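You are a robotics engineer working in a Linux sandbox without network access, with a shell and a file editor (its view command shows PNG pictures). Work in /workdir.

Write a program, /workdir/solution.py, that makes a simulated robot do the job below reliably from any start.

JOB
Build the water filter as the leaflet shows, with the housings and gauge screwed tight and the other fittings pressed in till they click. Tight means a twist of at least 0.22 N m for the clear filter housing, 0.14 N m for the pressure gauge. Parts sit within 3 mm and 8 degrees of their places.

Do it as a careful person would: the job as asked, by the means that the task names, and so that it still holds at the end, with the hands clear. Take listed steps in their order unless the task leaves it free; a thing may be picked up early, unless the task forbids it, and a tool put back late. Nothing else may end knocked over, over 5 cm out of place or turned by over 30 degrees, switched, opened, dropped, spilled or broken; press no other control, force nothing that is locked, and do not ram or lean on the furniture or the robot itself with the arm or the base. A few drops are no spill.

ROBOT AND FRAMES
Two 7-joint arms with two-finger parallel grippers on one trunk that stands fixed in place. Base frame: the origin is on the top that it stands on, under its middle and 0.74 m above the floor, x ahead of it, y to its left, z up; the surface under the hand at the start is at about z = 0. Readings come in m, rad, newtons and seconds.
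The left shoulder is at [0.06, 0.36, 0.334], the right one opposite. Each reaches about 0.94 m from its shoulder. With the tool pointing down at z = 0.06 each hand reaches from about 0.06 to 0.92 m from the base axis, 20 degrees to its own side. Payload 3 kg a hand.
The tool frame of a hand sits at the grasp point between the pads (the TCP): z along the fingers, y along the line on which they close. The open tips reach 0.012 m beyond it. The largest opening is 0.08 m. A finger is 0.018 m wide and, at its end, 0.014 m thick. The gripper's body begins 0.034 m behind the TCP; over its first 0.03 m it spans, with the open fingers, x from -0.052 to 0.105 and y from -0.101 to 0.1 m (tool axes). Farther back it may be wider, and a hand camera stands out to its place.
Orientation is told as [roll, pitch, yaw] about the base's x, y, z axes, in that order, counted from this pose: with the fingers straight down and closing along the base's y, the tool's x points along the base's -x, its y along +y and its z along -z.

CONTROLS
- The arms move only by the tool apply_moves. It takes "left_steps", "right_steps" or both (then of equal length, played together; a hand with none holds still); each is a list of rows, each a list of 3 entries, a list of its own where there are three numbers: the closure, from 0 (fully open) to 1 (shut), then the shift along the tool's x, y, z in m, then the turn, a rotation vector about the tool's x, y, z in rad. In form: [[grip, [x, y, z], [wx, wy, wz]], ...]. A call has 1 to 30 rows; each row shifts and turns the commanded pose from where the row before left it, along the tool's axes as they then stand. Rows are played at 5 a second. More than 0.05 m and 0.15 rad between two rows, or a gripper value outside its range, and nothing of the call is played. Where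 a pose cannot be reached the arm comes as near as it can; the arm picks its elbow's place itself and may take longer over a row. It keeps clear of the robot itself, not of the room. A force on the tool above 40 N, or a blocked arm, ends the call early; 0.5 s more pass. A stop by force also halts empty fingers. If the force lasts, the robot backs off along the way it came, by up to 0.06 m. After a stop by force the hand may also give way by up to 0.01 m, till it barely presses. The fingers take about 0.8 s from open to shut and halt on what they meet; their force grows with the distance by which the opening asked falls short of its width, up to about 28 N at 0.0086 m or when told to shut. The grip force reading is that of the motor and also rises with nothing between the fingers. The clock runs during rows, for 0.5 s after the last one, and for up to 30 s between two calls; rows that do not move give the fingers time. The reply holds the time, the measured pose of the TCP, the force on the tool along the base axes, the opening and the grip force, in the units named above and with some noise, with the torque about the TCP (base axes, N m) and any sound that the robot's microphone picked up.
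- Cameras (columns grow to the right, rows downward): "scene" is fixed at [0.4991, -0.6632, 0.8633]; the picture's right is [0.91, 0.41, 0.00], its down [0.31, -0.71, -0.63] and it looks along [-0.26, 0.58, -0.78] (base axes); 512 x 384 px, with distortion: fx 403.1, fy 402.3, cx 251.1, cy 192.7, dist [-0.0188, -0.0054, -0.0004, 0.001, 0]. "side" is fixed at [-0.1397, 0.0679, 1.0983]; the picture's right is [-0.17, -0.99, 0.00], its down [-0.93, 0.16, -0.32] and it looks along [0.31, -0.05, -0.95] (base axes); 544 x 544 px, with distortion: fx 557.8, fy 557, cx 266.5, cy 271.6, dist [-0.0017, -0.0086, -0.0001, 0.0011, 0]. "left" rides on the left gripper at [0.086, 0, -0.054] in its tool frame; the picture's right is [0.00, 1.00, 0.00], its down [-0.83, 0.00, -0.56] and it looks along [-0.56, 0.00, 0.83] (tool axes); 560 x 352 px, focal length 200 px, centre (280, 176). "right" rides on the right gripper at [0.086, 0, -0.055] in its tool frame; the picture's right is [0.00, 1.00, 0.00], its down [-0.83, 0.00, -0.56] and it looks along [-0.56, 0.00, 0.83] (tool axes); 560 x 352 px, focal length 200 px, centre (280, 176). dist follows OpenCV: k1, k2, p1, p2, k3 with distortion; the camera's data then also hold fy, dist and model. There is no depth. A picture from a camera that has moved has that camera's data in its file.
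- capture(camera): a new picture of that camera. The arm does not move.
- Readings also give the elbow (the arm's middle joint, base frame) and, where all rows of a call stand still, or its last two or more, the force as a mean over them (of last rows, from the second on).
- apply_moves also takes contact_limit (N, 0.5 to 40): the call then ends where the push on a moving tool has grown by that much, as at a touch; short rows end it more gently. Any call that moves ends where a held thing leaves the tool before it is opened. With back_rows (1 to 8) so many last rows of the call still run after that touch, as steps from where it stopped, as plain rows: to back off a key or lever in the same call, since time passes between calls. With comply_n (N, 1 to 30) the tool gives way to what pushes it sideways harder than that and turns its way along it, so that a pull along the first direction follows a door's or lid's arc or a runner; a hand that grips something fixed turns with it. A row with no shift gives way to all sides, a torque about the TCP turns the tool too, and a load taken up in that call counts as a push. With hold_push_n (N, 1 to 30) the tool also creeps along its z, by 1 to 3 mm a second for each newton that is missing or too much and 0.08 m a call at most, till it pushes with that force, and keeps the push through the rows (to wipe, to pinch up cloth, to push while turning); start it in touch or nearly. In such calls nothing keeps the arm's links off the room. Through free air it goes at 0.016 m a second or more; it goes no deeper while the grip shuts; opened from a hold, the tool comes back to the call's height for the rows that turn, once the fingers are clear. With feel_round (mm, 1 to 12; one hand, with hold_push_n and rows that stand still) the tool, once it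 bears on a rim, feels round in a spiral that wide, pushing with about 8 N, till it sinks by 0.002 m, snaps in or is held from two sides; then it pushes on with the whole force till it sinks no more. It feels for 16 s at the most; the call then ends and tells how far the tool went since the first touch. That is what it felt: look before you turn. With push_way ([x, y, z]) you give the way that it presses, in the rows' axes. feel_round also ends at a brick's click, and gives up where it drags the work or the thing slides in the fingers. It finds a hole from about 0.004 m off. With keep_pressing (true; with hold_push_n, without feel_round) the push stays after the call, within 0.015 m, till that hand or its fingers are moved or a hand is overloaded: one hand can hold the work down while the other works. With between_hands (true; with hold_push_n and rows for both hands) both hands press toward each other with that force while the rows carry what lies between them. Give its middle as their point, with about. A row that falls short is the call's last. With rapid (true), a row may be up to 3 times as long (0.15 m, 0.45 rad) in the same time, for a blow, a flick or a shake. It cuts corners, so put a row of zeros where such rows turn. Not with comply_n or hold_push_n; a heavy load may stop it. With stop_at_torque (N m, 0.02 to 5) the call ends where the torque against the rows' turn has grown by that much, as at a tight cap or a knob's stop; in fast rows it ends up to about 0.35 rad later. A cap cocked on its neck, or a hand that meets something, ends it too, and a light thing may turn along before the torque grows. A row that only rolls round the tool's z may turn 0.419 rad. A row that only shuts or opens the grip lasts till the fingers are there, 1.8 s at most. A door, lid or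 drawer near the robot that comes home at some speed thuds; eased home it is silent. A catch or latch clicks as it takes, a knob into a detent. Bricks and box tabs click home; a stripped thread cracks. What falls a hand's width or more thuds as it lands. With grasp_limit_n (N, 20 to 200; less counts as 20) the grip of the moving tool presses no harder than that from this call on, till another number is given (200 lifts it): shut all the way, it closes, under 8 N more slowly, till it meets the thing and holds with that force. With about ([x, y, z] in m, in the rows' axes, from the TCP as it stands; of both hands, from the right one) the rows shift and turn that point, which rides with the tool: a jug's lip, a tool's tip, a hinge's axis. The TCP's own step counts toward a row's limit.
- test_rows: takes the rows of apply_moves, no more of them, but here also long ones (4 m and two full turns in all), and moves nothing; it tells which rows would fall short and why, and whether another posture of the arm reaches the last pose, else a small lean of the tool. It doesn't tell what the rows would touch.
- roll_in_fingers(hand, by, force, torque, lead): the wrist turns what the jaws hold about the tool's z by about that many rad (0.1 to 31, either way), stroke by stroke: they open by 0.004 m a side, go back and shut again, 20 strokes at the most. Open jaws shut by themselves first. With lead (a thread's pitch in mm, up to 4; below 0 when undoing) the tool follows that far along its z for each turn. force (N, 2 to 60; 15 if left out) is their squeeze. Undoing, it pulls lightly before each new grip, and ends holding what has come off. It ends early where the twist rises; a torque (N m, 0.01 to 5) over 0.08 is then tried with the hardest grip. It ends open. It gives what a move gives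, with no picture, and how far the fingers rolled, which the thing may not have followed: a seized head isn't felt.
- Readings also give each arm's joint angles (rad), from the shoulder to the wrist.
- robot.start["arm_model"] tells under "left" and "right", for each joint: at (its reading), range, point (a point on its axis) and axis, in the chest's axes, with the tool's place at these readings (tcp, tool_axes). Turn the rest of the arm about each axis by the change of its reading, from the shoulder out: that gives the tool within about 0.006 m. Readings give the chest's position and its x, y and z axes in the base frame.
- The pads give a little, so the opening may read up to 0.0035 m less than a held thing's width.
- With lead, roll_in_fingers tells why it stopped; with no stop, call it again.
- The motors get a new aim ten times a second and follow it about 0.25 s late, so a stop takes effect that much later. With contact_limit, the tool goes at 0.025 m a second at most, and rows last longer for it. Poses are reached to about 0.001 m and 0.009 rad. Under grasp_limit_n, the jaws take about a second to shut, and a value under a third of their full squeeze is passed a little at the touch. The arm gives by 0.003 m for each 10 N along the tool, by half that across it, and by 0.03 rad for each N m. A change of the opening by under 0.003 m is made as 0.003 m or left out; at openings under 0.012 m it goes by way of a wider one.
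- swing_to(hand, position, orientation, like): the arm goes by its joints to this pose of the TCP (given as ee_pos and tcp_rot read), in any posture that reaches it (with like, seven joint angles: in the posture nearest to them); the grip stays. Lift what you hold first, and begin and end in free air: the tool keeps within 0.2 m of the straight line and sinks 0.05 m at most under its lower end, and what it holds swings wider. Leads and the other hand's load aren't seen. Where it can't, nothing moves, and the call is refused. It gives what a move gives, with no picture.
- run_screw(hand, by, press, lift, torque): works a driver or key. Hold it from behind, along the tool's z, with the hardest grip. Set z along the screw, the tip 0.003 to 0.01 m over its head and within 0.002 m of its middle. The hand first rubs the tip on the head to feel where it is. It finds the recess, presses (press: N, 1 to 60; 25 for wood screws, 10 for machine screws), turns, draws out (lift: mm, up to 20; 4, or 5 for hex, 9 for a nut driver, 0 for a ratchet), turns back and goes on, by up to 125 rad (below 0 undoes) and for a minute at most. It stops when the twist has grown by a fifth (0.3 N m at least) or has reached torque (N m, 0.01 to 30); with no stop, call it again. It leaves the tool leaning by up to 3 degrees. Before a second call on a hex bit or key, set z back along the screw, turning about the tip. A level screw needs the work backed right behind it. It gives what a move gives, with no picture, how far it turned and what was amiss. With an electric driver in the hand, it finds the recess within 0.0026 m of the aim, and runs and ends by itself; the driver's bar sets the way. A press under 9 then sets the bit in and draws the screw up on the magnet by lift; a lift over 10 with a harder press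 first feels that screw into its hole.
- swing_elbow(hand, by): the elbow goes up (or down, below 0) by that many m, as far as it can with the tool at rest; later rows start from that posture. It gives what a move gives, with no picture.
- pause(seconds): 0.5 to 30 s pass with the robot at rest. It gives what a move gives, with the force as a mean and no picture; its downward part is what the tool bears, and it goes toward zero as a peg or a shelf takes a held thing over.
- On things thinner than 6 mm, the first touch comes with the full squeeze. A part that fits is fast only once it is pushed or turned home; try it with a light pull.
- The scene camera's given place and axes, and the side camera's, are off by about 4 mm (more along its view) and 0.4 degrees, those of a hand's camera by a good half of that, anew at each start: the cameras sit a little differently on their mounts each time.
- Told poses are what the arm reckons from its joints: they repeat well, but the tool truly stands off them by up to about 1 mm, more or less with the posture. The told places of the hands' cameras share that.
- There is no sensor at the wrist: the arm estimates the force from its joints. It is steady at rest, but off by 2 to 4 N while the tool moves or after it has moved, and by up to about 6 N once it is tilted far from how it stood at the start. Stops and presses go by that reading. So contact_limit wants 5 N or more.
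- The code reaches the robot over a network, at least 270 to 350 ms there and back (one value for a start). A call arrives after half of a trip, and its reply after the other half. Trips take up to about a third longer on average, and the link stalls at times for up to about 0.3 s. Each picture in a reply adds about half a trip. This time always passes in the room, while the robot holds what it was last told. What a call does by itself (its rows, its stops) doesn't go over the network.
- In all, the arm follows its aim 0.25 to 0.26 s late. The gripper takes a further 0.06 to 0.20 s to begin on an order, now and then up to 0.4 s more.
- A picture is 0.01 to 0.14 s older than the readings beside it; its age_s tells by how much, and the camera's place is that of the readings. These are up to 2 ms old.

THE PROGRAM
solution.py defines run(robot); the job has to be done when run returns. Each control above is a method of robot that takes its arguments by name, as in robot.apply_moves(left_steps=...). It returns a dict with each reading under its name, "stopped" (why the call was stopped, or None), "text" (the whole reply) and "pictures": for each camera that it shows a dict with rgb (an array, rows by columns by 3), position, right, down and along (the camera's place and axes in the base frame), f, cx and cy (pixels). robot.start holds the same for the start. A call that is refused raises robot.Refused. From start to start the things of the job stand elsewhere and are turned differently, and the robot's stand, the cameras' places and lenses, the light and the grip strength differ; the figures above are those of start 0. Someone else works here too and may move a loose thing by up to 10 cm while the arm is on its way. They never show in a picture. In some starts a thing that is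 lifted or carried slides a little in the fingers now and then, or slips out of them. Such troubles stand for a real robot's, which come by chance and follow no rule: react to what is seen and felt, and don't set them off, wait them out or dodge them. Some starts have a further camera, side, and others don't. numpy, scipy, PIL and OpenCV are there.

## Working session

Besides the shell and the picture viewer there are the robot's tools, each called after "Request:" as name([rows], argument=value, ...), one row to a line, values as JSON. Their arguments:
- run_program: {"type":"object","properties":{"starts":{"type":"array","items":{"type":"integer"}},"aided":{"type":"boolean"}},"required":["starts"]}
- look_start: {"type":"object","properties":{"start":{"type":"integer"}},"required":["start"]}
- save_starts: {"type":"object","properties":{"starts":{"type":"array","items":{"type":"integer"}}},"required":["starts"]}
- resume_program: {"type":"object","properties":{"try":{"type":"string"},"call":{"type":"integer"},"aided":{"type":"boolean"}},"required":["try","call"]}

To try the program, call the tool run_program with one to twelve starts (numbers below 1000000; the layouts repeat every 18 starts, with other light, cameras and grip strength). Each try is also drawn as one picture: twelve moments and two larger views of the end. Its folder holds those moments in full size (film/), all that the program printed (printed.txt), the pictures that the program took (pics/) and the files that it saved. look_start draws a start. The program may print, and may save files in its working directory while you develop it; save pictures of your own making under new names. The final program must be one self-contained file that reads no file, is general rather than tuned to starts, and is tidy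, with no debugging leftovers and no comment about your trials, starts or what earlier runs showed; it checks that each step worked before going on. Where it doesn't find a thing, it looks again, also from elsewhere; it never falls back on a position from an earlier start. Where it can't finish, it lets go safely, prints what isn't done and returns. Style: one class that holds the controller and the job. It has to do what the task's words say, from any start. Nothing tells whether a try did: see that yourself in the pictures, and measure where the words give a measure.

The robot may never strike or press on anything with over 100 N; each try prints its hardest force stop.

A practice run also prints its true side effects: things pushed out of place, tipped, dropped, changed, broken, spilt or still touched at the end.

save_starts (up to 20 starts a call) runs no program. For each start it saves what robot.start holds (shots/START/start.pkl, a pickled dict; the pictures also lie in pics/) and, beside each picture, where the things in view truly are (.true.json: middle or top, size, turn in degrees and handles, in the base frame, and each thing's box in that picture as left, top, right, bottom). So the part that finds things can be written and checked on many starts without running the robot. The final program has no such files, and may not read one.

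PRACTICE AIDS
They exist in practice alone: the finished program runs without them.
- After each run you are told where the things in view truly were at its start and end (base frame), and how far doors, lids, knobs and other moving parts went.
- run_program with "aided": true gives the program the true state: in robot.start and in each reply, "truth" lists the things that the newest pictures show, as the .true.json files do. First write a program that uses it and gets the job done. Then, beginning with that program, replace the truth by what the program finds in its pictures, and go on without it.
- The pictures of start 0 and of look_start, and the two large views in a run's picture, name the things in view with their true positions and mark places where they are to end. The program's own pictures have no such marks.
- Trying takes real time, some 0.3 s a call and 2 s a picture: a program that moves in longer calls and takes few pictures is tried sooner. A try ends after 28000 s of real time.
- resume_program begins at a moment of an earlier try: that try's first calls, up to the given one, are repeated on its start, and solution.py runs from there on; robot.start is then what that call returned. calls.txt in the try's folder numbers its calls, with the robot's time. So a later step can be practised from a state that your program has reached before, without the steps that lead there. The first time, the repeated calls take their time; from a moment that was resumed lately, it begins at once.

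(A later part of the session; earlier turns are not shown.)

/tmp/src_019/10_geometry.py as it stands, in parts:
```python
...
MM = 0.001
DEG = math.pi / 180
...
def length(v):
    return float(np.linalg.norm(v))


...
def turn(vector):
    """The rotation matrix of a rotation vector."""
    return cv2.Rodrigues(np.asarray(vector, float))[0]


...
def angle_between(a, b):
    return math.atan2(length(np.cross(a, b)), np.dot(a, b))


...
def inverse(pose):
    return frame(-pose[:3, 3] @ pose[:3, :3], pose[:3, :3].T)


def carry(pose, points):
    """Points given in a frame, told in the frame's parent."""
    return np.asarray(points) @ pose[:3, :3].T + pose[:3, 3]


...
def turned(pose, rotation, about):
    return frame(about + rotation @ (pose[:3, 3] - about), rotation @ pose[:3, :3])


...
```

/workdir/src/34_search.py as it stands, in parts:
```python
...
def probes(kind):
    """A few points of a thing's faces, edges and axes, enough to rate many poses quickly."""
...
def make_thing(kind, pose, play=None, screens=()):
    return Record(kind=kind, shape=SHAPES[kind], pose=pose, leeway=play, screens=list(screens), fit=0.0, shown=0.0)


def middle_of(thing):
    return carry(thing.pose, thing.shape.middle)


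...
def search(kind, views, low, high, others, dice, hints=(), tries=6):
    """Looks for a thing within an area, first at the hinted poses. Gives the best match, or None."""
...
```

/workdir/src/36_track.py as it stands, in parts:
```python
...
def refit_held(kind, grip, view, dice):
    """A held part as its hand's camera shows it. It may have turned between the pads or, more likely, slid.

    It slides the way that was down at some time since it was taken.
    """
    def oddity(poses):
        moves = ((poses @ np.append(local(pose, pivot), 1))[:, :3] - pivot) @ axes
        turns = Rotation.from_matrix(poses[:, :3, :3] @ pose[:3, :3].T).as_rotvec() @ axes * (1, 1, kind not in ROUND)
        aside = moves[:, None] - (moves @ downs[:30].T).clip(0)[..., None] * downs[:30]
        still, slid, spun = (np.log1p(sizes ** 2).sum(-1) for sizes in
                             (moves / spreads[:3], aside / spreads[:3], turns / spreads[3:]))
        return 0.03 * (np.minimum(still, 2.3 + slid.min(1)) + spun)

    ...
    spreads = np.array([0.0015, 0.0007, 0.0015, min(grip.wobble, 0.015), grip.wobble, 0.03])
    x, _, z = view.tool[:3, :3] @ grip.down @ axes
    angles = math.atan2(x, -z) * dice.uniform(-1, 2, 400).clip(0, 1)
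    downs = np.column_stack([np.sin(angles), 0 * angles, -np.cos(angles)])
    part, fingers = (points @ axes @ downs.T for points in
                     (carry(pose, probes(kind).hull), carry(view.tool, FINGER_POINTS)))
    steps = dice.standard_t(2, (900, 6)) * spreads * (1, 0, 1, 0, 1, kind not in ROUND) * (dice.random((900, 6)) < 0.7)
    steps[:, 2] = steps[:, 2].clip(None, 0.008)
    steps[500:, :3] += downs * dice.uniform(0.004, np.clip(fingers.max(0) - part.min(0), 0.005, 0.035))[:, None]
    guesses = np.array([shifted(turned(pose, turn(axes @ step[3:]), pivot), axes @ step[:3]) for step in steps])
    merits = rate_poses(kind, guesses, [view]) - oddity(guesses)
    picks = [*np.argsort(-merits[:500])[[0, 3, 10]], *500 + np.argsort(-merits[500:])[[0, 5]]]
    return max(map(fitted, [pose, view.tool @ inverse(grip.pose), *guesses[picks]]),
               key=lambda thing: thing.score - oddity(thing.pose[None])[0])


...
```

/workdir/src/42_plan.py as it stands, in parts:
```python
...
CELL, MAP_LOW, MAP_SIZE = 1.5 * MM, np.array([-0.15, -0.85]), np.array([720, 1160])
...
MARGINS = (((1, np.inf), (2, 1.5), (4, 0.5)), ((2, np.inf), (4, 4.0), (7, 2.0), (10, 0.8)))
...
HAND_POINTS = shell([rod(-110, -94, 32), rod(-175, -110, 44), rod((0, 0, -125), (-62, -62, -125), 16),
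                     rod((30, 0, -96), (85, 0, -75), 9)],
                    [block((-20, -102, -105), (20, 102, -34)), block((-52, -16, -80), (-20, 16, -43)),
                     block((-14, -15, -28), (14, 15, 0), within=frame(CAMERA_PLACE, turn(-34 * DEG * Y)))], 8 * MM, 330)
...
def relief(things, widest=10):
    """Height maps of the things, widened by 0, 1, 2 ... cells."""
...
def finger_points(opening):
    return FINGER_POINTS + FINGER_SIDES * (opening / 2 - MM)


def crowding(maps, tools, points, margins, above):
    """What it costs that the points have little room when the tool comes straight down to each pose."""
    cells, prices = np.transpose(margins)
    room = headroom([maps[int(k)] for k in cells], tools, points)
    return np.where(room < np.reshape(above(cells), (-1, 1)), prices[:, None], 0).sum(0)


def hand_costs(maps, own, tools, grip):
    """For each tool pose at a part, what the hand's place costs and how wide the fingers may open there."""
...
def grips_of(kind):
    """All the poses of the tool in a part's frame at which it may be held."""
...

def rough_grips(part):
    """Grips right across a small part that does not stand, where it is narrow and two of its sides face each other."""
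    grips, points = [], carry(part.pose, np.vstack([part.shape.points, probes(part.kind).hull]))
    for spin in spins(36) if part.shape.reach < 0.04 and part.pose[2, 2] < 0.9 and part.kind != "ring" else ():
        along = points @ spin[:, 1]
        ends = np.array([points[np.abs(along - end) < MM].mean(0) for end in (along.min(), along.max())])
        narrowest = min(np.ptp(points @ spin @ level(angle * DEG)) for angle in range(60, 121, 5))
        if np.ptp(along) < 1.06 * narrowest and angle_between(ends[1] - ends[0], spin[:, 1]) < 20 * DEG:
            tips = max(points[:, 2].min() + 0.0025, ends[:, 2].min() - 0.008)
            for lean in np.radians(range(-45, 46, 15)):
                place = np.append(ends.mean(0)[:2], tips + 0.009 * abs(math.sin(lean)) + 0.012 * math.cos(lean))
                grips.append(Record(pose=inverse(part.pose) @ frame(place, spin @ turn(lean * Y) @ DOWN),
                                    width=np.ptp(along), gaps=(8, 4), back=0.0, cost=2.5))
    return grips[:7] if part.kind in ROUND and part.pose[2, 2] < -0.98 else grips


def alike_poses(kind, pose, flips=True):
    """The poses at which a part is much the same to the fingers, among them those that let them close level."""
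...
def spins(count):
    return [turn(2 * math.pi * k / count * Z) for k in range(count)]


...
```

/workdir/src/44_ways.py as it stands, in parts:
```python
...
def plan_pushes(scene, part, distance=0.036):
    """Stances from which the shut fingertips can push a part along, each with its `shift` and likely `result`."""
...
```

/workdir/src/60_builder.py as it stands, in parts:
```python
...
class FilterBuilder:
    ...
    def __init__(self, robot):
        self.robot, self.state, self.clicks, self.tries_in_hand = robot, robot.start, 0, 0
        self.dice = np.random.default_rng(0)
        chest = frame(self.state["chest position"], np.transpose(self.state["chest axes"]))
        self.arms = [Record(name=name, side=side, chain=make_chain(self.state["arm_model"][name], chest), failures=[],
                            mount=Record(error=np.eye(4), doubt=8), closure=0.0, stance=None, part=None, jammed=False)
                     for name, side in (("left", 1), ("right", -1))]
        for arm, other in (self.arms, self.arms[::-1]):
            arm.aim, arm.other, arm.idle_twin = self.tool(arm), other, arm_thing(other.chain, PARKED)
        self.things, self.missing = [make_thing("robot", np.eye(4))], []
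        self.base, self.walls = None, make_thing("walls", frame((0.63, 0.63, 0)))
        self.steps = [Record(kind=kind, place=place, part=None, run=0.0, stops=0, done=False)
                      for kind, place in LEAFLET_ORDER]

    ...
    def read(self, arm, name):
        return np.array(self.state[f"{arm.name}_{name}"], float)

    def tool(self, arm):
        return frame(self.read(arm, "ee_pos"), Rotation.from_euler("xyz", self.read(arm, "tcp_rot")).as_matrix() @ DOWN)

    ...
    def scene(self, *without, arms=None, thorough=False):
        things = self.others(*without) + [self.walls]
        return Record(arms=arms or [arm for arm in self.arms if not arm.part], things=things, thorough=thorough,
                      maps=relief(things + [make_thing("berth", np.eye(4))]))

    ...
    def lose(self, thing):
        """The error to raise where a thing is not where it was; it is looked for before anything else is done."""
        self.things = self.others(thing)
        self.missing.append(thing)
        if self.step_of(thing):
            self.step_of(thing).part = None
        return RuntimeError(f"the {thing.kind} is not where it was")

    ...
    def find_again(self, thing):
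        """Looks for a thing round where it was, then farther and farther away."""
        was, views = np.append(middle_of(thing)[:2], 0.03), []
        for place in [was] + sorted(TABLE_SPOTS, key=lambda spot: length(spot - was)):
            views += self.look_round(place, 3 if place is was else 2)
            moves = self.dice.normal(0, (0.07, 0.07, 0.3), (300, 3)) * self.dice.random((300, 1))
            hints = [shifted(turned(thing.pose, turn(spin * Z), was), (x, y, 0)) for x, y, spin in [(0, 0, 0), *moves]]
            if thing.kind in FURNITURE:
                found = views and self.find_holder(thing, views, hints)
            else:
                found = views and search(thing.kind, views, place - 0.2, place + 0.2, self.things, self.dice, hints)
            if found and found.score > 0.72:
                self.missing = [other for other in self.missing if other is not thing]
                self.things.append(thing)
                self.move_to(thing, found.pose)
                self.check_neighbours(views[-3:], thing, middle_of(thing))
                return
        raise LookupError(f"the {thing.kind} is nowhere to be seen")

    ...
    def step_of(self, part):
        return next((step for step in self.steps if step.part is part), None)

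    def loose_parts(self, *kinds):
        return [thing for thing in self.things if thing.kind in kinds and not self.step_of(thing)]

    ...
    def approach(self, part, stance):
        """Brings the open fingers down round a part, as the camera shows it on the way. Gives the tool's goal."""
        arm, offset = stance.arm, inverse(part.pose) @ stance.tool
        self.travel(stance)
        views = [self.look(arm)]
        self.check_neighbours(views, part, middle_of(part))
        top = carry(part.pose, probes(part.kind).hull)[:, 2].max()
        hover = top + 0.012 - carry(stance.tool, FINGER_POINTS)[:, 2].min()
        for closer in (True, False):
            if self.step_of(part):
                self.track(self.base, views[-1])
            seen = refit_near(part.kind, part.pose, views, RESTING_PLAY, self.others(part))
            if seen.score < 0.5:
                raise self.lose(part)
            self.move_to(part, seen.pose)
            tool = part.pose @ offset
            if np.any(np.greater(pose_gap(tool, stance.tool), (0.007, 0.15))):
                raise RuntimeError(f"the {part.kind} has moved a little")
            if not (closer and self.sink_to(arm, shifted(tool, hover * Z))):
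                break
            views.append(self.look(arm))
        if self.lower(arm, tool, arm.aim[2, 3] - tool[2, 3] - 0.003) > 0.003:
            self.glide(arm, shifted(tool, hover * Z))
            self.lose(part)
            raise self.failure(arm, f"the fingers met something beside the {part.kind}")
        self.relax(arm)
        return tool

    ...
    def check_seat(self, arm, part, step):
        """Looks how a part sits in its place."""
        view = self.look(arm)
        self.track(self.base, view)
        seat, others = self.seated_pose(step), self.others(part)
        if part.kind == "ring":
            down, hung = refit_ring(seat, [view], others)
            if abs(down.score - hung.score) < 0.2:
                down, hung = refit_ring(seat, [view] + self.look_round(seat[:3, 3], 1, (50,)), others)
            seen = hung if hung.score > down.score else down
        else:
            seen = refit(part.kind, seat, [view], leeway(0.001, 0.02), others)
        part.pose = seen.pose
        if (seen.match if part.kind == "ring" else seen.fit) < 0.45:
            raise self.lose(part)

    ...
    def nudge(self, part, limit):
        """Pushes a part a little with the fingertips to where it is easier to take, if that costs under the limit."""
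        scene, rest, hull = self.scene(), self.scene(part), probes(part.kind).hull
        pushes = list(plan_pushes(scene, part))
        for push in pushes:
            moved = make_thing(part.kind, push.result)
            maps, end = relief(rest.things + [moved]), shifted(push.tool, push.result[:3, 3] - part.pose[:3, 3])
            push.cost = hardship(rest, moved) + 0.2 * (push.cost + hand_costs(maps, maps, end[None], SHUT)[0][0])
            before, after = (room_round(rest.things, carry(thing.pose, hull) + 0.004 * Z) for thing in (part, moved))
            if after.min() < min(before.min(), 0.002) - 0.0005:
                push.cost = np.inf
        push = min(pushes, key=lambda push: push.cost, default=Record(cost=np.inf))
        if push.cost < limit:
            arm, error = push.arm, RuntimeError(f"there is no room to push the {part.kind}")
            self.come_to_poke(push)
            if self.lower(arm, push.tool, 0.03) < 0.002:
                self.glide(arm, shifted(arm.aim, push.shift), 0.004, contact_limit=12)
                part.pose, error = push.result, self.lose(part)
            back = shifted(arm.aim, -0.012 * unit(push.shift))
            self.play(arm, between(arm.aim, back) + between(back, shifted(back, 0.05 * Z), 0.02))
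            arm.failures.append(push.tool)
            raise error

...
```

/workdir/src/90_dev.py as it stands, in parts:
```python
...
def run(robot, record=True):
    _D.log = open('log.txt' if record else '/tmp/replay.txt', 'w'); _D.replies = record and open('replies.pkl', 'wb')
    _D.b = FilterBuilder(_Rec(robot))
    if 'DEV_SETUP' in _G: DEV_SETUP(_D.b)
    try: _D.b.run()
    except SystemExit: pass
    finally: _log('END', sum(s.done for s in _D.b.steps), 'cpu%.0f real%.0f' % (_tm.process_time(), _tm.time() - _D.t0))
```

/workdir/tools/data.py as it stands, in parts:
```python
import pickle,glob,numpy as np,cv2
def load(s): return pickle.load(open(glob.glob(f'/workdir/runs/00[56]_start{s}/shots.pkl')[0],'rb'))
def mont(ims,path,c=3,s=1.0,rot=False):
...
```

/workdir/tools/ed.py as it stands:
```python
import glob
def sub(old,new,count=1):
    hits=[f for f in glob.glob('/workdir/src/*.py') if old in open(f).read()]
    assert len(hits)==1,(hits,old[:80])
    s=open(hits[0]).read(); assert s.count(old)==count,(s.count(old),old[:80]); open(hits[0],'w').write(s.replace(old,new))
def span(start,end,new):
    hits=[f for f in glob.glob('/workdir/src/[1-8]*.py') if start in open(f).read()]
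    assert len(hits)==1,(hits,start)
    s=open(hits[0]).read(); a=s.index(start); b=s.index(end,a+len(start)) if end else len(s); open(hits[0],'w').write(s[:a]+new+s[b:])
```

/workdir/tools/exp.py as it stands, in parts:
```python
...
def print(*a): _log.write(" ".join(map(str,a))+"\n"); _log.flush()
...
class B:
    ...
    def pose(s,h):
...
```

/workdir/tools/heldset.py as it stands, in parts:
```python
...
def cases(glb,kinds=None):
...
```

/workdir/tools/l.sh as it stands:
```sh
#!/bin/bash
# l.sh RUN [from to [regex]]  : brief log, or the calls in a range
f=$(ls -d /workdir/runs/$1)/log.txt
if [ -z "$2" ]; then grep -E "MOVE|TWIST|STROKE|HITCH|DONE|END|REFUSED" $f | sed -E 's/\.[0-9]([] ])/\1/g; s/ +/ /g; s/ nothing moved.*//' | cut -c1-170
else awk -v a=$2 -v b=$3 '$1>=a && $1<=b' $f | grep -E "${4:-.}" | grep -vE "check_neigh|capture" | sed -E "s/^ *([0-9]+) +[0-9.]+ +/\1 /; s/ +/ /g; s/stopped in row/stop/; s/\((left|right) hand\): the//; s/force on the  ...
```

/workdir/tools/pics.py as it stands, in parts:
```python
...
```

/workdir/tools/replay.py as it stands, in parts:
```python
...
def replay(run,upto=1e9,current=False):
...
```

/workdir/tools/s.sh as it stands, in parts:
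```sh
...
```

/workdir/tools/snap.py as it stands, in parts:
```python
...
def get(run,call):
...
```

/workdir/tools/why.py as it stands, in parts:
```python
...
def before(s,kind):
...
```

View /tmp/p.png

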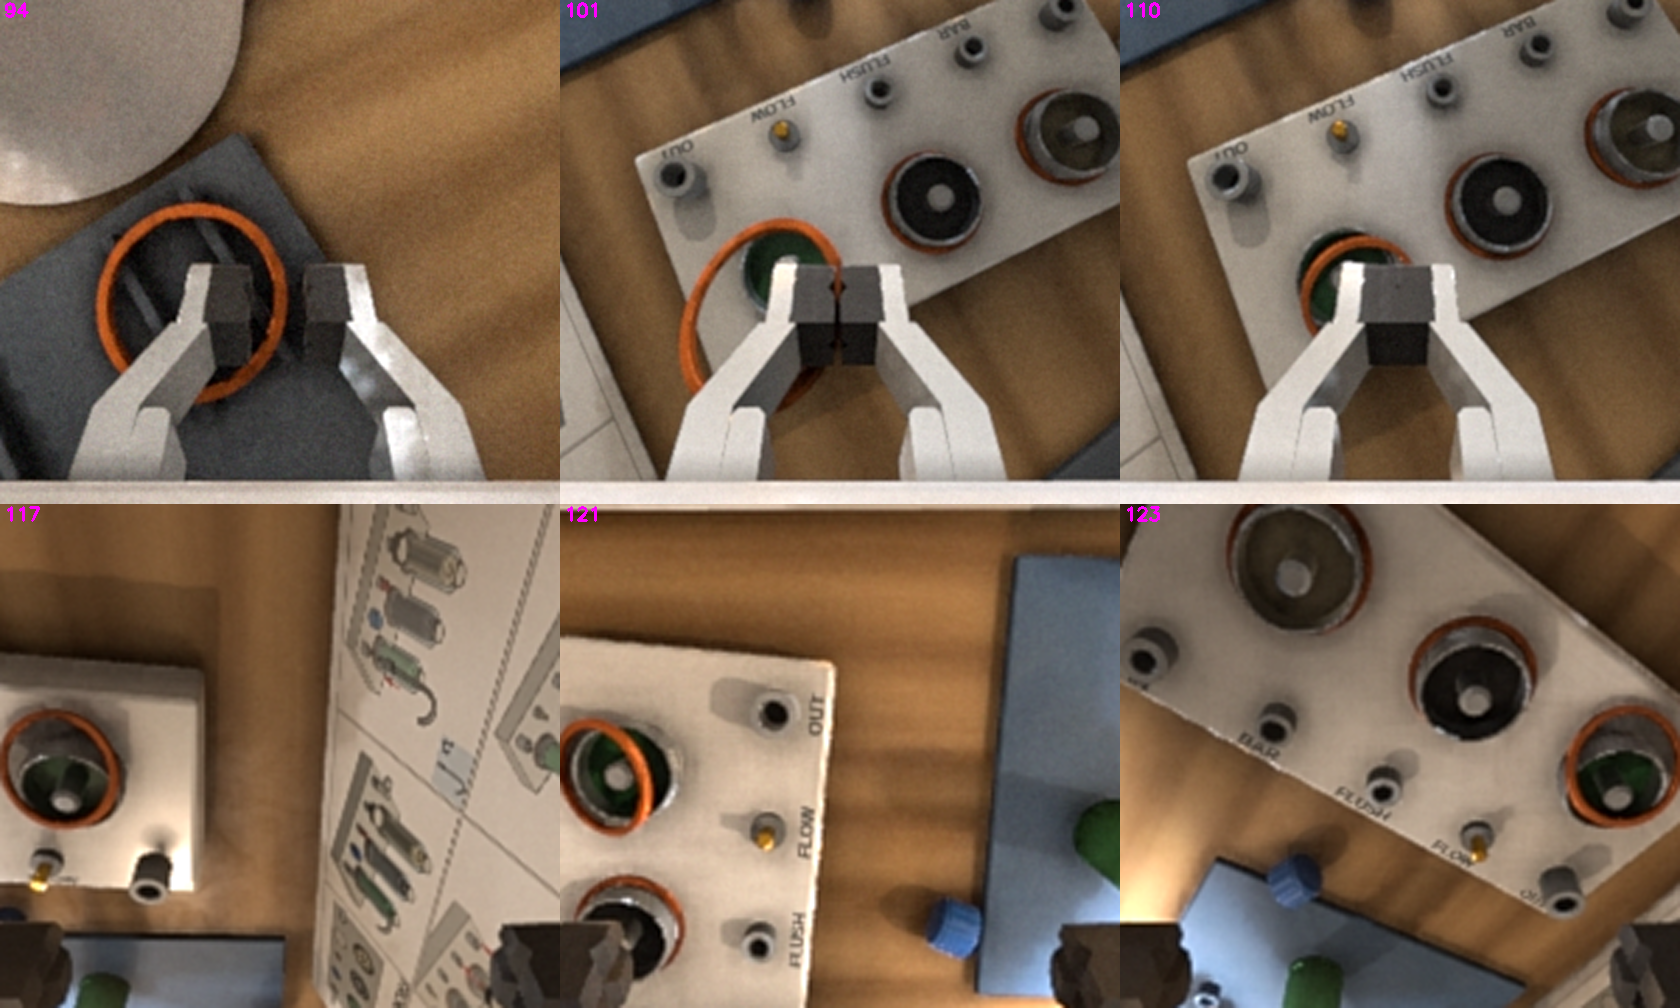

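```bash
cd /workdir/tools; export OMP_NUM_THREADS=1; cat > /tmp/a.py <<'E'
from snap import get
import lib
from lib import *
np.set_printoptions(suppress=True,precision=2,linewidth=200)
b=get('023_start126',123); step=next(s for s in b.steps if not s.done)
part=b.loose_parts('ring')[0]; print(part.pose*[1,1,1,1000])
sc=b.scene(part,thorough=True)
own=relief([make_thing('ring',part.pose)],2); poses=alike_poses('ring',part.pose)
for g in grips_of('ring')[:7]:
    tools=poses@g.pose
    ok=(tools[:,2,2]<0.1)&(np.abs(tools[:,2,1])<0.6)
    tools=tools[ok]
    print(np.round(g.pose[:3,3]*1e3),ok.sum(),*[np.isfinite(c).sum() for c in (crowding(sc.maps,tools,HAND_POINTS,MARGINS[1],lambda c:.7*CELL*c),crowding(sc.maps,tools,finger_points(g.width),MARGINS[0][:1],lambda c:.0004),crowding(sc.maps,tools,finger_points(.01),MARGINS[0][:1],lambda c:.0004),crowding(own,tools,finger_points(.0136),MARGINS[0][:1],lambda c:.0004),hand_costs(sc.maps,own,tools,g)[0])])
print([(p.cost,p.shift) for p in plan_pushes(b.scene(),part)])
E
python < /tmp/a.py; ./s.sh 023_start108 118 144 "MOVE|search|held|HITCH|ringfit|op [0-3]\." | cut -c1-200
```

```text
Not done: ring, cream, black, green, housing, housing, housing, elbow, gauge, stopper, knob, spout (there is no way to get the ring to its place).
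replayed to 124 ['stand_clear', 'g', 'park', 'travel', 'swing', 'call']
[[  -1.     0.2    0.1  296.8]
 [   0.1    0.9   -0.4   -7. ]
 [  -0.2   -0.4   -0.9   48.4]
 [   0.     0.     0.  1000. ]]
[ -2. -26.  12.] 24 8 0 0 24 0
[ -1. -26.  12.] 24 17 0 0 24 0
[ -2. -26.  11.] 24 24 0 0 21 0
[  0. -26.  10.] 24 24 0 0 18 0
[  2. -26.  11.] 24 24 0 0 23 0
[  1. -26.  12.] 24 19 0 0 24 0
[  2. -26.  12.] 24 12 0 0 24 0
[(np.float64(0.5003711914218045), array([ 0., -0.,  0.])), (np.float64(0.45468902003444334), array([ 0., -0.,  0.])), (np.float64(0.8787225906682746), array([0., 0., 0.])), (np.float64(0.4642142032203698), array([0., 0., 0.])), (np.float64(1.0087990878829065), array([-0.,  0.,  0.])), (np.float64(0.5420618585696362), array([-0.,  0.,  0.])), (np.float64(0.5455023776507446), array([-0., -0.,  0.])), (np.float64(0.5223725918327011), array([-0., -0.,  0.]))]
122 search ring s1.13 f0.77 [298.2 -5.4 48.0] err[-0.8 0.6 -0.0] tilt 24.4/26
122 MOVE ring left [278.0 -17.2 65.4] tilt26 op10 c3.7 -> left [274.5 -27.7 70.5] tilt45 op10 c2.2 final w4 z15 gc4.5 cpu34 real366
129 . l 1 [278.3 -17.3 65.3] op 2.6 
130 . l 3 [277.5 -17.1 88.9] op 2.6 
131 . l 2 [278.2 -16.8 180.3] e[0.5 0.3 1.2] op 2.6 
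132 . l swing [274.5 -28.1 160.0] op 2.6 dq0.05
133 held ring s1.18 f0.88 [299.5 -17.3 150.0] err[-0.5 0.7 -0.0] tilt 0.1/3
134 . l 2 [275.0 -27.7 80.9] op 2.6 
135 held ring s1.28 f0.91 [299.6 -16.9 71.4] err[-0.4 1.1 0.4] tilt 0.1/3
136 . l 5 C8 [274.6 -27.6 66.0] op 2.6 
138 . l 1 [274.8 -28.1 105.8] op 0.0 
139 ringfit down 1.65 hung 1.50 m0.77 [299.6 -17.0 35.5] err[-0.4 1.0 -0.5] tilt 0.0/0
144 ringfit down 1.50 hung 1.20 m0.74 [299.6 -17.1 35.5] err[-0.4 0.9 -0.5] tilt 0.0/0
144 MOVE cream right [305.1 -430.8 76.1] tilt60 op64 c2.2 -> right [128.4 -1.2 105.3] tilt60 op64 c1.9 final w40 z69 gc1.1 cpu35 real418
```

```bash
cd /workdir/tools; export OMP_NUM_THREADS=1; cat > /tmp/a.py <<'E'
from ed import *
sub('''    grips, points = [], carry(part.pose, np.vstack([part.shape.points, probes(part.kind).hull]))
    for spin in spins(36) if part.shape.reach < 0.04 and part.pose[2, 2] < 0.9 and part.kind != "ring" else ():''',
'''    if part.kind == "ring":
        return rolled_grips(math.acos(min(abs(part.pose[2, 2]), 1)))
    grips, points = [], carry(part.pose, np.vstack([part.shape.points, probes(part.kind).hull]))
    for spin in spins(36) if part.shape.reach < 0.04 and part.pose[2, 2] < 0.9 else ():''')
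sub('''def rough_grips(part):''','''def rolled_grips(tilt):
    """Grips on a tilted ring, rolled round its wall so that the fingers close level at its high or its low side."""
    grips = []
    for grip, roll in itertools.product(grips_of("ring"), (-tilt, tilt) * (tilt > 10 * DEG)):
        wall = np.array([0, math.copysign(26.8, grip.pose[1, 3]), 2]) * MM
        grips.append(Record(**{**vars(grip), "pose": turned(grip.pose, turn(roll * X), wall), "cost": grip.cost + 2}))
    return grips


def rough_grips(part):''')
sub('''    steps[500:, :3] += downs * dice.uniform(0.004, np.clip(fingers.max(0) - part.min(0), 0.005, 0.035))[:, None]
''','''    if kind == "ring":
        steps[500:, 3] = dice.uniform(-1, 1, 400)
    else:
        steps[500:, :3] += downs * dice.uniform(0.004, np.clip(fingers.max(0) - part.min(0), 0.005, 0.035))[:, None]
''')
sub('''    It slides the way that was down at some time since it was taken.
''','''    It slides the way that was down at some time since it was taken. A ring may sag instead.
''')
sub('''            if after.min() < min(before.min(), 0.002) - 0.0005:
                push.cost = np.inf
''','''            push.cost += 100 * (after.min() < min(before.min(), 0.002) - 0.0005)
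''')
E
python < /tmp/a.py; python t_snap.py 023_start126@123; cat > /tmp/a.py <<'E'
from replay import *
for run,n in (('023_start126',101),('023_start108',102)):
    G=replay(run,n,current=True)
    print(*[l[:170] for l in open('/tmp/replay.txt').read().split('\n')[-9:-2] if 'fit' not in l],sep='\n')
E
python < /tmp/a.py
```

```text
023_start126@123 ring up [-0.18 -0.37 -0.91] left [322. -18.  65.] tilt29 op10 c3.3 -> left [302.  13.  67.] tilt50 op14 c4.4 True [0.   0.   1.   0.06] 0.0 w4 1s
  way 2.4704303789804776 [array([178.,  -7., 208.]), array([322., -18., 155.])]
  28   44.6   search gauge s0.95 f0.57 [213.2 -356.7 21.9] err[-0.8 -0.7 -0.1] tilt 50.8/51
  28   44.6   search elbow s0.87 f0.54 [283.3 367.1 16.2] err[-0.7 -0.9 0.2] tilt 91.0/90 yaw -117.9/63.0
  28   44.6   search spout s0.94 f0.49 [366.6 -408.4 88.3] err[-1.4 0.6 -0.7] tilt 4.1/5 yaw -90.7/-90.0
  28   44.6 MOVE ring left [160.6 190.8 27.3] tilt45 op14 c1.3 -> left [117.0 -26.5 67.3] tilt45 op10 c3.7 final w4 z12 gc0.0 cpu15 real14
  28   44.6   way c1.7 [251, 462]
  29   68.4   . r swing  [411.5 -456.8 251.3] e[0.2 0.2 0.1] [-1.0 -0.3 -2.0] F [1.1, -2.4, 2.0] Mz -0.09 op 80.0 dq1.46
  29   68.4   way c3.2 [251, 147]
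 102  194.0     prior ring [299.2 -18.2 146.8] err[-1.8 -5.2 9.8] tilt 0.3/32
 102  194.0     held ring s0.65 f0.51 [299.7 -12.0 141.2] err[-1.3 1.0 4.2] tilt 9.4/32
 102  194.0 HITCH RuntimeError the ring needs another stance 
 102  194.0 MOVE ring held -> right [278.6 -2.3 71.6] tilt46 op14 c1.5 final w4 z17 gc4.5 cpu40 real25
 102  194.0   way c1.4 [160, 162]
```

```bash
cd /workdir/tools; ./s.sh 023_start127 228 290 "MOVE|search|held|HITCH|heard|stopped|check_seat" | cut -c1-190; echo; ./s.sh 023_start108 526 648 "MOVE|search|HITCH|heard|stopped|C12" | cut -c1-190
```

```text
228 MOVE housing left [353.0 224.0 37.6] tilt11 op79 c1.5 -> left [363.3 -124.1 35.3] tilt0 op79 c6.8 w55 z59 gc0.4 cpu42 real1026
242 held housing s0.32 f0.38 [360.0 -124.1 183.9] err[7.0 -0.1 6.9] tilt 90.1/101
244 held housing s0.34 f0.27 [355.0 -123.7 14.0] err[2.0 0.3 -28.0] tilt 90.2/101
244 HITCH housing needs another stance 
244 MOVE housing held -> left [203.8 -47.9 63.5] tilt0 op79 c12.3 w55 z64 gc0.4 cpu46 real1078
247 held housing s0.45 f0.38 [203.0 -44.3 212.5] err[-1.0 -6.3 6.5] tilt 90.7/101
247 HITCH housing needs another stance 
247 MOVE housing held -> left [363.6 -123.8 35.8] tilt1 op79 c13.8 w55 z59 gc0.4 cpu50 real1099
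249 held housing s0.33 f0.37 [361.0 -123.2 184.4] err[7.0 -0.2 7.4] tilt 89.0/100
251 held housing s0.33 f0.26 [353.9 -123.7 16.6] err[1.9 -0.7 -26.4] tilt 90.5/101
251 HITCH housing needs another stance 
251 MOVE housing held -> left [203.8 -48.5 61.2] tilt1 op79 c16.3 w55 z64 gc0.4 cpu53 real1122
254 held housing s0.43 f0.33 [204.2 -44.8 211.4] err[0.2 -6.8 8.4] tilt 92.9/101
254 HITCH housing needs another stance 
254 MOVE housing held -> left [364.3 -124.2 35.4] tilt3 op79 c17.8 w55 z60 gc0.4 cpu56 real1142
256 held housing s0.30 f0.33 [361.4 -123.9 185.1] err[6.4 0.1 8.1] tilt 85.9/98
258 held housing s0.35 f0.29 [354.4 -124.6 12.4] err[1.4 -0.6 -29.6] tilt 90.6/102
258 HITCH housing needs another stance 
258 MOVE housing held -> left [203.8 -48.4 64.9] tilt0 op79 c20.3 w55 z64 gc0.4 cpu60 real1166
261 held housing s0.39 f0.33 [204.0 -43.8 215.3] err[0.0 -5.8 8.3] tilt 90.0/101
261 HITCH housing needs another stance 
261 MOVE housing held -> left [360.1 -128.5 34.9] tilt0 op79 c0.1 w55 z60 gc0.4 cpu60 real1185
263 held housing s0.42 f0.34 [360.5 -127.0 183.6] err[0.5 -9.0 6.6] tilt 89.8/101
265 held housing s0.30 f0.36 [359.5 -122.9 51.7] err[-0.5 -6.9 8.7] tilt 89.4/101
266 . l 5 C8 [359.8 -125.9 49.7] e[-0.3 1.7 15.3] op 53.4 ! stop 2
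267 . l 6 C8 [360.1 -126.4 49.7] e[0.0 1.3 15.2] op 53.4 ! stop 3
268 MOVE housing right [359.0 -176.9 50.9] tilt15 op49 c1.3 -> right [412.8 124.3 155.2] tilt75 op49 c3.3 final w31 z110 gc0.8 cpu61 real1210
275 HITCH housing is not where it was 
284 search housing s0.93 f0.61 [359.0 -109.4 36.9] err[-1.0 0.6 0.9] tilt 92.1/91
284 MOVE housing right [357.5 -163.5 35.3] tilt15 op49 c1.4 -> right [412.8 124.3 155.2] tilt75 op49 c3.3 final w31 z110 gc0.8 cpu62 real1254

526 MOVE knob left [203.9 -181.0 18.4] tilt8 op47 c2.4 -> left [421.8 301.2 18.4] tilt0 op47 c10.5 w29 z12 gc0.8 cpu88 real2614
543 MOVE knob right [424.5 299.9 19.7] tilt15 op47 c1.6 -> right [264.3 -87.1 54.5] tilt75 op47 c6.2 final w29 z14 gc1.6 cpu89 real2669
555 . r 3 [426.4 304.2 164.4] op 0.0 ! heard: thud stop 3  held thing left the tool
555 HITCH knob slipped out of the fingers 
566 search knob s1.23 f0.78 [342.7 349.6 19.0] err[-0.3 -0.4 0.0] tilt 178.4/180
566 MOVE poke left [356.6 384.8 33.3] tilt15 op0 c3.1 [-21.1 -36.7 0.0] [324.7 318.4 27.0]
572 HITCH knob is not where it was 
581 search knob s1.19 f0.77 [328.4 321.2 18.8] err[-0.6 0.2 -0.2] tilt 178.0/180
581 MOVE poke left [302.4 350.7 34.3] tilt30 op0 c3.1 [28.6 -35.3 0.0] [351.1 293.2 27.0]
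587 HITCH knob is not where it was 
596 search knob s1.18 f0.83 [353.3 295.8 19.1] err[-0.7 -0.2 0.1] tilt 179.3/180
596 MOVE poke left [324.0 322.0 34.3] tilt30 op0 c3.0 [32.7 -31.6 0.0] [379.1 270.8 27.0]
602 HITCH knob is not where it was 
611 search knob s1.13 f0.79 [381.1 276.2 19.3] err[-0.9 0.2 0.3] tilt 176.9/180
611 MOVE poke left [341.8 263.0 33.3] tilt15 op0 c1.2 [41.8 19.7 0.0] [413.7 291.5 27.0]
617 HITCH knob is not where it was 
626 search knob s0.93 f0.61 [416.1 277.8 15.2] err[0.1 -0.2 0.2] tilt 90.4/90
626 MOVE knob right [411.3 277.4 14.4] tilt15 op47 c1.1 -> right [264.3 -81.2 54.5] tilt75 op47 c6.1 final w29 z14 gc0.8 cpu108 real2864
647 . r 16 C27 [263.2 -79.9 53.5] e[-0.5 0.3 12.6] op 28.9 ! heard: snap stop 11
648 MOVE spout right [368.8 -384.8 126.0] tilt28 op61 c0.6 -> right [324.0 -88.9 150.2] tilt30 op61 c0.6 final w9 z115 gc0.5 cpu109 real2938
```

```bash
cd /workdir/tools; export OMP_NUM_THREADS=1; cat heldset.py t_pairs.sh; ls t_*; ./s.sh 023_start127 228 244 | cut -c1-170;  python pics.py 023_start127 236 242 244 247
```

```text
"""heldset.py RUN...: stores every held look (with the grip as it was at the take) in RUN/held.pkl"""
import sys,os
from replay import *
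def extract(run):
    d,R=replies(run); G={'__name__':'sol'}; exec(compile(open(d+'/solution.py').read(),d+'/solution.py','exec'),G); D=G['_D']; out=[]; S={}
    B=G['FilterBuilder']; take,insert,f=B.take,B.insert,G['refit_held']
    def take2(b,part,st):
        try: take(b,part,st)
        finally: S.update(grip=st.arm.grip and st.arm.grip.pose.copy(),was=part.pose.copy(),touched=0,n=0,at=D.calls)
    def insert2(*a): S['touched']+=1; return insert(*a)
    def g(kind,pose,v,*a):
        t=f(kind,pose,v,*a); S['n']+=1
        mid=G['carry'](pose,G['SHAPES'][kind].middle)
        out.append(dict(S,run=run,call=D.calls,kind=kind,pose=pose,found=t.pose,err=v.mount.error,tool=v.tool,opening=v.opening,pic=list(R[D.calls][2]['pictures'].values())[0],
            true=min([x for x in D.truth if kind in x['name']],key=lambda x:np.linalg.norm(x['centre']-mid),default=None)))
        return t
    B.take,B.insert,G['refit_held']=take2,insert2,g
    try: G['run'](Fake(R),False)
    except Done as e: print('diverged at',e,'of',len(R))
    pickle.dump(out,open(d+'/held.pkl','wb'))
def cases(glb,kinds=None):
    from lib import read_view,Record
    for f in sorted(glob.glob(f'/workdir/runs/{glb}/held.pkl')):
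        for c in pickle.load(open(f,'rb')):
            if kinds and c['kind'] not in kinds: continue
            c=Record(**c); p={**c.pic,'rgb':cv2.imdecode(c.pic['rgb'],1)}
            c.get=lambda c=c,p=p: (lambda v: (setattr(v,'raw',p['rgb']),v)[1])(read_view(p,Record(error=c.err,doubt=3),c.tool,c.opening))
            yield c
if __name__=='__main__':
    for r in sys.argv[1:]: extract(r)
cd /workdir/tools; export OMP_NUM_THREADS=1
python t_pairs.py "01*" 0 & python t_pairs.py "02*" 1; wait
python - <<'G'
import pickle,numpy as np
np.set_printoptions(suppress=True,precision=1,linewidth=200)
O=pickle.load(open('/tmp/h0.pkl','rb'))+pickle.load(open('/tmp/h1.pkl','rb')); V=list(O[0])[4:]
for k in sorted({o['kind'] for o in O}):
  for fake in (0,1):
    A=[o for o in O if o['kind']==k and o['fake']==fake]
    if A: print(f'{k:8}{"slid" if fake else "    "}{len(A):4}',*[f"| {v} {np.percentile([o[v][0] for o in A],[50,90,100])} z{np.percentile([o[v][1] for o in A],90):.1f}" for v in V[fake:]])
G
t_cal.py
t_find.py
t_held.py
t_held.sh
t_ik.py
t_nudge.py
t_pairs.py
t_pairs.sh
t_plan.py
t_probe.py
t_snap.py
t_track.py
228 . r 1 [327.9 128.1 149.7] op 40.9 
228 TWIST 0.51 run3.05
228 DONE housing run3.05
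228 MOVE housing left [353.0 224.0 37.6] tilt11 op79 c1.5 -> left [363.3 -124.1 35.3] tilt0 op79 c6.8 w55 z59 gc0.4 cpu42 real1026
229 . r 2 [327.9 128.0 210.2] op 40.9 
230 . r swing [445.9 -458.3 461.2] op 40.9 dq0.01
231 . l 1 [445.7 458.7 460.7] op 78.8 
232 . l swing [352.6 224.0 157.6] op 78.8 dq0.03
233 approach housing s0.54 f0.22 d[0.2 0.1 -0.0] [353.3 227.4 37.0] err[-0.7 -9.6 9.0] tilt 79.3/91
233 approach housing s0.71 f0.36 d[0.5 -0.3 0.0] [353.6 231.1 37.0] err[-0.4 -5.9 9.0] tilt 79.2/91
234 . l 2 [353.7 227.4 96.5] op 78.8 
235 approach housing s0.54 f0.30 d[0.3 -0.0 -0.0] [353.8 231.0 37.2] err[-0.2 -6.0 9.2] tilt 79.1/91
235 approach housing s0.57 f0.33 d[-0.1 0.3 0.0] [353.5 242.3 37.2] err[-0.5 5.3 9.2] tilt 78.8/91
236 . l 16 C8 [354.0 227.8 37.6] op 78.8 
237 . l 1 [354.0 227.7 37.5] op 53.4 
238 . l 3 [353.8 227.6 61.6] op 53.4 
239 . l 2 [353.8 228.5 122.2] op 53.4 
240 . l swing [446.1 262.3 460.6] op 53.4 dq0.00
241 . l swing [363.4 -124.1 184.6] op 53.4 dq0.03
242 prior housing [360.1 -124.0 185.0] err[7.1 0.0 8.0] tilt 89.8/101
242 held housing s0.32 f0.38 [360.0 -124.1 183.9] err[7.0 -0.1 6.9] tilt 90.1/101
243 . l 3 [363.0 -123.9 50.1] op 53.4 
244 prior housing [359.7 -123.8 50.5] err[6.7 0.2 8.5] tilt 89.9/101
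244 held housing s0.34 f0.27 [355.0 -123.7 14.0] err[2.0 0.3 -28.0] tilt 90.2/101
244 HITCH housing needs another stance 
244 MOVE housing held -> left [203.8 -47.9 63.5] tilt0 op79 c12.3 w55 z64 gc0.4 cpu46 real1078Traceback (most recent call last):
  File "/workdir/tools/pics.py", line 5, in <module>
    n,_,box=a.partition(':'); im=list(dec(R[int(n)][2])['pictures'].values())[0]['rgb']
                                 ~~~~~~~~~~~~~~~~~~~~~~~~~~~~~~~~~~~~~~~~~~~~^^^
IndexError: list index out of range
```

```bash
cd /workdir/tools; export OMP_NUM_THREADS=1; python pics.py 023_start127 10 233 235 242; cat t_pairs.py
```

```text
"""held looks in sequence: error at the last look before insertion for several ways of joining the looks"""
import sys
from lib import *
import heldset,lib
old=open('/workdir/runs/021_start108/solution.py').read(); O=dict(vars(lib)); exec(old[old.index('def refit_held'):old.index('def circle')],O)
out=[]
for i,c in enumerate(heldset.cases(sys.argv[1])):
    if c.n==1 or i==0: g=Record(first=c.grip,pose=c.grip,down=-(c.was@c.grip)[2,:3],wobble=0.01 if abs(c.was[2,2])>0.9999 and c.kind!='ring' else 0.03); hist=[]
    if not c.true or c.n>4: continue
    v=c.get(); sh=SHAPES[c.kind]; pose=c.tool@inverse(c.grip)
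    true=np.array(c.true['centre'])-(pose[:3,:3]@np.array([1.7,0,3.3])*MM if c.kind=='spout' else 0)
    def err(P):
        t=angle_between(P[:3,2],Z)/DEG; dt=min(abs(t-c.true['tilt']),abs(180-t-c.true['tilt'])); e=(carry(P,sh.middle)-true)*1e3
        return [length(e[:2])+max(dt-0.5,0)*DEG*sh.reach*700,abs(e[2])]
    a=O['refit_held'](c.kind,pose,v,g.wobble,np.random.default_rng(i)); t=refit_held(c.kind,g,v,np.random.default_rng(i)); g.pose=inverse(t.pose)@c.tool
    hist.append((t.merit,g.pose))
    if len(hist)>1:
        (m0,g0),(m1,g1)=hist[-2:]; P0=c.tool@inverse(g0); near=pose_gap(P0,t.pose)[0]<0.004
        out.append(dict(run=c.run,call=c.call,kind='cart' if c.kind in COLLARS else c.kind,fake=0,prior=err(pose),old=err(a.pose),new=err(t.pose),first=err(P0),best=err(P0 if m0>m1+0.1 else t.pose),mean=err(halfway(P0,t.pose) if near else P0 if m0>m1+0.1 else t.pose)))
pickle.dump(out,open(f'/tmp/h{sys.argv[2]}.pkl','wb'))
```

View /tmp/p.png

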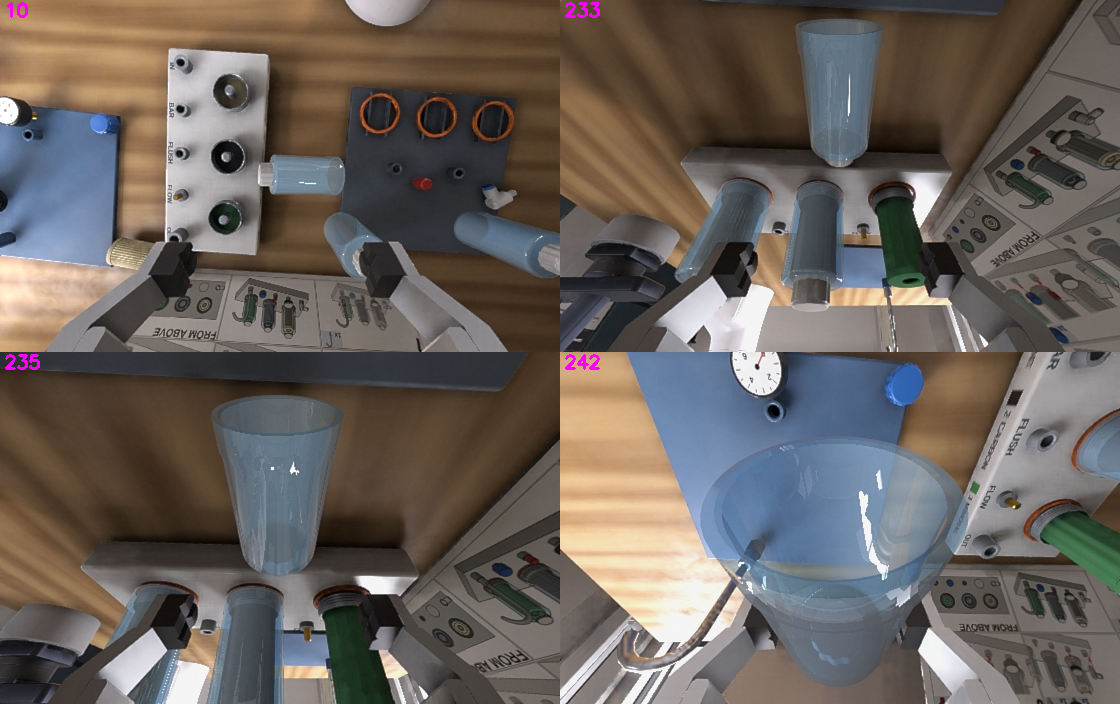

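```bash
cd /workdir/tools; cat > scores.py <<'E'
import glob,re,sys,numpy as np,collections
A=collections.defaultdict(list)
for f in sorted(glob.glob(f'/workdir/runs/{sys.argv[1]}/log.txt')):
    last={}
    for l in open(f):
        m=re.search(r'^ *(\d+) +\S+ +(fit approach|held|fit check_seat) (\w+) s([-\d.]+) f([\d.]+).*err\[(.*?)\] tilt ([\d.]+)/(\d+)',l)
        if m:
            e=np.linalg.norm(np.array(m[6].split(),float)); t,T=float(m[7]),float(m[8]); k='cart' if m[3] in('cream','black','green') else m[3]
            key=(m[1],m[2],k); v=(float(m[4]),float(m[5]),e,min(abs(t-T),abs(180-t-T)),f.split('/')[-2].replace('_start','/')+'@'+m[1])
            if key not in last or v[0]>max(last[key][0]+.15,.7): last[key]=v
    for (c,w,k),v in last.items(): A[w[-8:],k].append(v)
for key,V in sorted(A.items()):
    g=[v for v in V if v[2]<5.5 and v[3]<7]; b=[v for v in V if v not in g]
    print(*key,len(g),'s',np.percentile([v[0] for v in g],[0,3,10,50]).round(2),'f',np.percentile([v[1] for v in g],[0,10]).round(2),'bad',[f'{v[0]:.2f}'+(f'(e{v[2]:.0f} t{v[3]:.0f} {v[4]})' if v[0]>.75 else '') for v in sorted(b) if v[0]>.4])
E
python scores.py "02*"
```

```text
approach cart 150 s [1.04 1.08 1.12 1.23] f [0.52 0.75] bad []
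approach elbow 121 s [0.01 0.75 1.01 1.18] f [0.   0.59] bad ['0.47', '0.57', '1.02(e3 t7 020/104@317)']
approach gauge 94 s [0.96 1.01 1.07 1.16] f [0.49 0.66] bad []
approach housing 310 s [0.57 0.69 0.77 0.9 ] f [0.38 0.53] bad ['0.41', '0.51', '0.54', '0.71']
approach knob 50 s [0.86 0.89 0.99 1.12] f [0.54 0.62] bad ['0.99(e7 t26 021/118@404)', '1.09(e7 t26 021/118@406)']
approach ring 176 s [0.98 1.15 1.19 1.28] f [0.47 0.77] bad []
approach spout 44 s [0.77 0.83 0.88 0.98] f [0.45 0.49] bad []
approach stopper 45 s [1.04 1.09 1.15 1.31] f [0.63 0.75] bad ['0.50', '0.89(e7 t90 020/102@401)', '0.89(e1 t13 023/138@404)', '0.92(e1 t13 023/138@406)', '0.97(e1 t8 020/98@458)', '1.00(e1 t8 020/98@456)', '1.02(e7 t90 020/102@399)']
eck_seat cart 75 s [0.49 0.96 1.02 1.12] f [0.3  0.69] bad []
eck_seat gauge 23 s [1.11 1.12 1.15 1.2 ] f [0.79 0.83] bad []
eck_seat housing 74 s [0.59 0.71 0.76 0.88] f [0.38 0.55] bad []
held cart 152 s [0.71 0.84 0.9  0.98] f [0.48 0.66] bad ['0.46', '0.49', '0.60', '0.60', '0.64', '0.65', '0.71', '0.74', '1.00(e15 t1 021/113@171)']
held elbow 117 s [0.59 0.74 0.89 1.08] f [0.39 0.59] bad ['1.04(e2 t9 023/108@348)', '1.13(e2 t9 023/108@352)', '1.15(e2 t9 023/108@350)']
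held gauge 48 s [0.99 1.02 1.04 1.09] f [0.8  0.84] bad []
held housing 166 s [0.54 0.62 0.65 0.78] f [0.36 0.53] bad ['0.42', '0.43', '0.45', '0.97(e7 t2 020/91@236)', '1.19(e24 t1 020/92@274)']
held knob 48 s [0.7  0.72 0.78 0.87] f [0.53 0.62] bad ['0.72', '0.72']
held ring 167 s [0.85 0.96 1.06 1.21] f [0.56 0.73] bad ['0.41', '0.45', '0.48', '0.52', '0.57', '0.65', '0.77(e9 t19 020/92@60)', '0.77(e5 t10 020/100@40)', '0.96(e3 t8 020/100@42)', '1.19(e3 t7 023/134@60)']
held spout 46 s [0.76 0.81 0.88 0.93] f [0.45 0.57] bad []
held stopper 48 s [0.44 0.68 0.77 0.86] f [0.39 0.65] bad ['0.53', '0.54', '0.73']
```

```bash
cd /workdir/tools; export OMP_NUM_THREADS=1; cat > /tmp/a.py <<'E'
from ed import *
sub('''            if seen.score < 0.5:
                raise self.lose(part)''','''            if seen.score < (0.5 if part is self.found_last or self.step_of(part) else 0.75):
                raise self.lose(part)''')
sub('''        self.things, self.missing = [make_thing("robot", np.eye(4))], []
''','''        self.things, self.missing, self.found_last = [make_thing("robot", np.eye(4))], [], None
''')
sub('''                self.missing = [other for other in self.missing if other is not thing]
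''','''                self.missing, self.found_last = [other for other in self.missing if other is not thing], thing
''')
s=open('heldset.py').read()
s=s.replace("""    def g(kind,pose,v,*a):
        t=f(kind,pose,v,*a); S['n']+=1
""","""    def g(kind,gr,v,*a):
        t=f(kind,gr,v,*a); S['n']+=1; pose=v.tool@G['inverse'](gr.first)
""")
open('heldset.py','w').write(s)
E
python < /tmp/a.py; (python heldset.py 023_start126 023_start134 & python heldset.py 023_start108; wait) | tail -3; cat > /tmp/a.py <<'E'
from lib import *
import heldset
E=[]
for i,c in enumerate(heldset.cases('0*',['ring'])):
    if c.n==1 or i==0: g=Record(first=c.grip,pose=c.grip,down=-(c.was@c.grip)[2,:3],wobble=0.03)
    if not c.true: continue
    t=refit_held('ring',g,c.get(),np.random.default_rng(i)); g.pose=inverse(t.pose)@c.tool
    e=length(middle_of(t)-c.true['centre'])*1e3; tl=angle_between(t.pose[:3,2],Z)/DEG; tl=min(tl,180-tl); T=min(c.true['tilt'],180-c.true['tilt']); E.append(e)
    if e>3.5 or T>6 or abs(tl-T)>5: print(c.run,c.call,f's{t.score:.2f} e{e:.1f} {tl:.0f}/{T}')
print(np.percentile(E,[50,90,99]),len(E))
E
python < /tmp/a.py
```

```text
Not done: ring, cream, black, green, housing, housing, housing, elbow, gauge, stopper, knob, spout (there is no way to get the ring to its place).
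018_start13 110 s0.86 e3.5 1/3
018_start15 41 s1.24 e1.6 13/10
018_start8 46 s1.06 e1.4 8/7
018_start8 48 s1.17 e1.8 9/8
019_start0 61 s1.38 e2.2 0/6
020_start100 40 s0.95 e3.8 4/10
020_start100 42 s1.07 e3.2 8/10
020_start100 74 s1.05 e2.1 5/7
020_start100 96 s1.03 e0.6 9/8
020_start100 98 s1.22 e2.1 10/8
020_start92 60 s0.77 e9.3 0/19
020_start92 62 s0.65 e7.3 0/18
020_start97 84 s0.87 e0.9 2/8
020_start98 77 s1.28 e3.5 0/3
021_start113 40 s1.14 e3.5 0/0
021_start113 114 s1.17 e0.4 6/7
021_start113 116 s1.14 e0.4 6/7
021_start119 42 s1.21 e0.9 4/7
023_start108 102 s0.61 e4.6 19/32
023_start108 105 s0.63 e4.3 15/32
023_start108 107 s0.69 e4.7 15/32
023_start126 101 s0.59 e6.4 19/37
023_start126 104 s0.57 e6.6 20/37
023_start126 106 s0.59 e7.3 16/37
023_start134 60 s1.20 e3.0 2/9
023_start134 62 s1.21 e2.0 0/7
[1.35431087 2.76191307 6.96035136] 251
```

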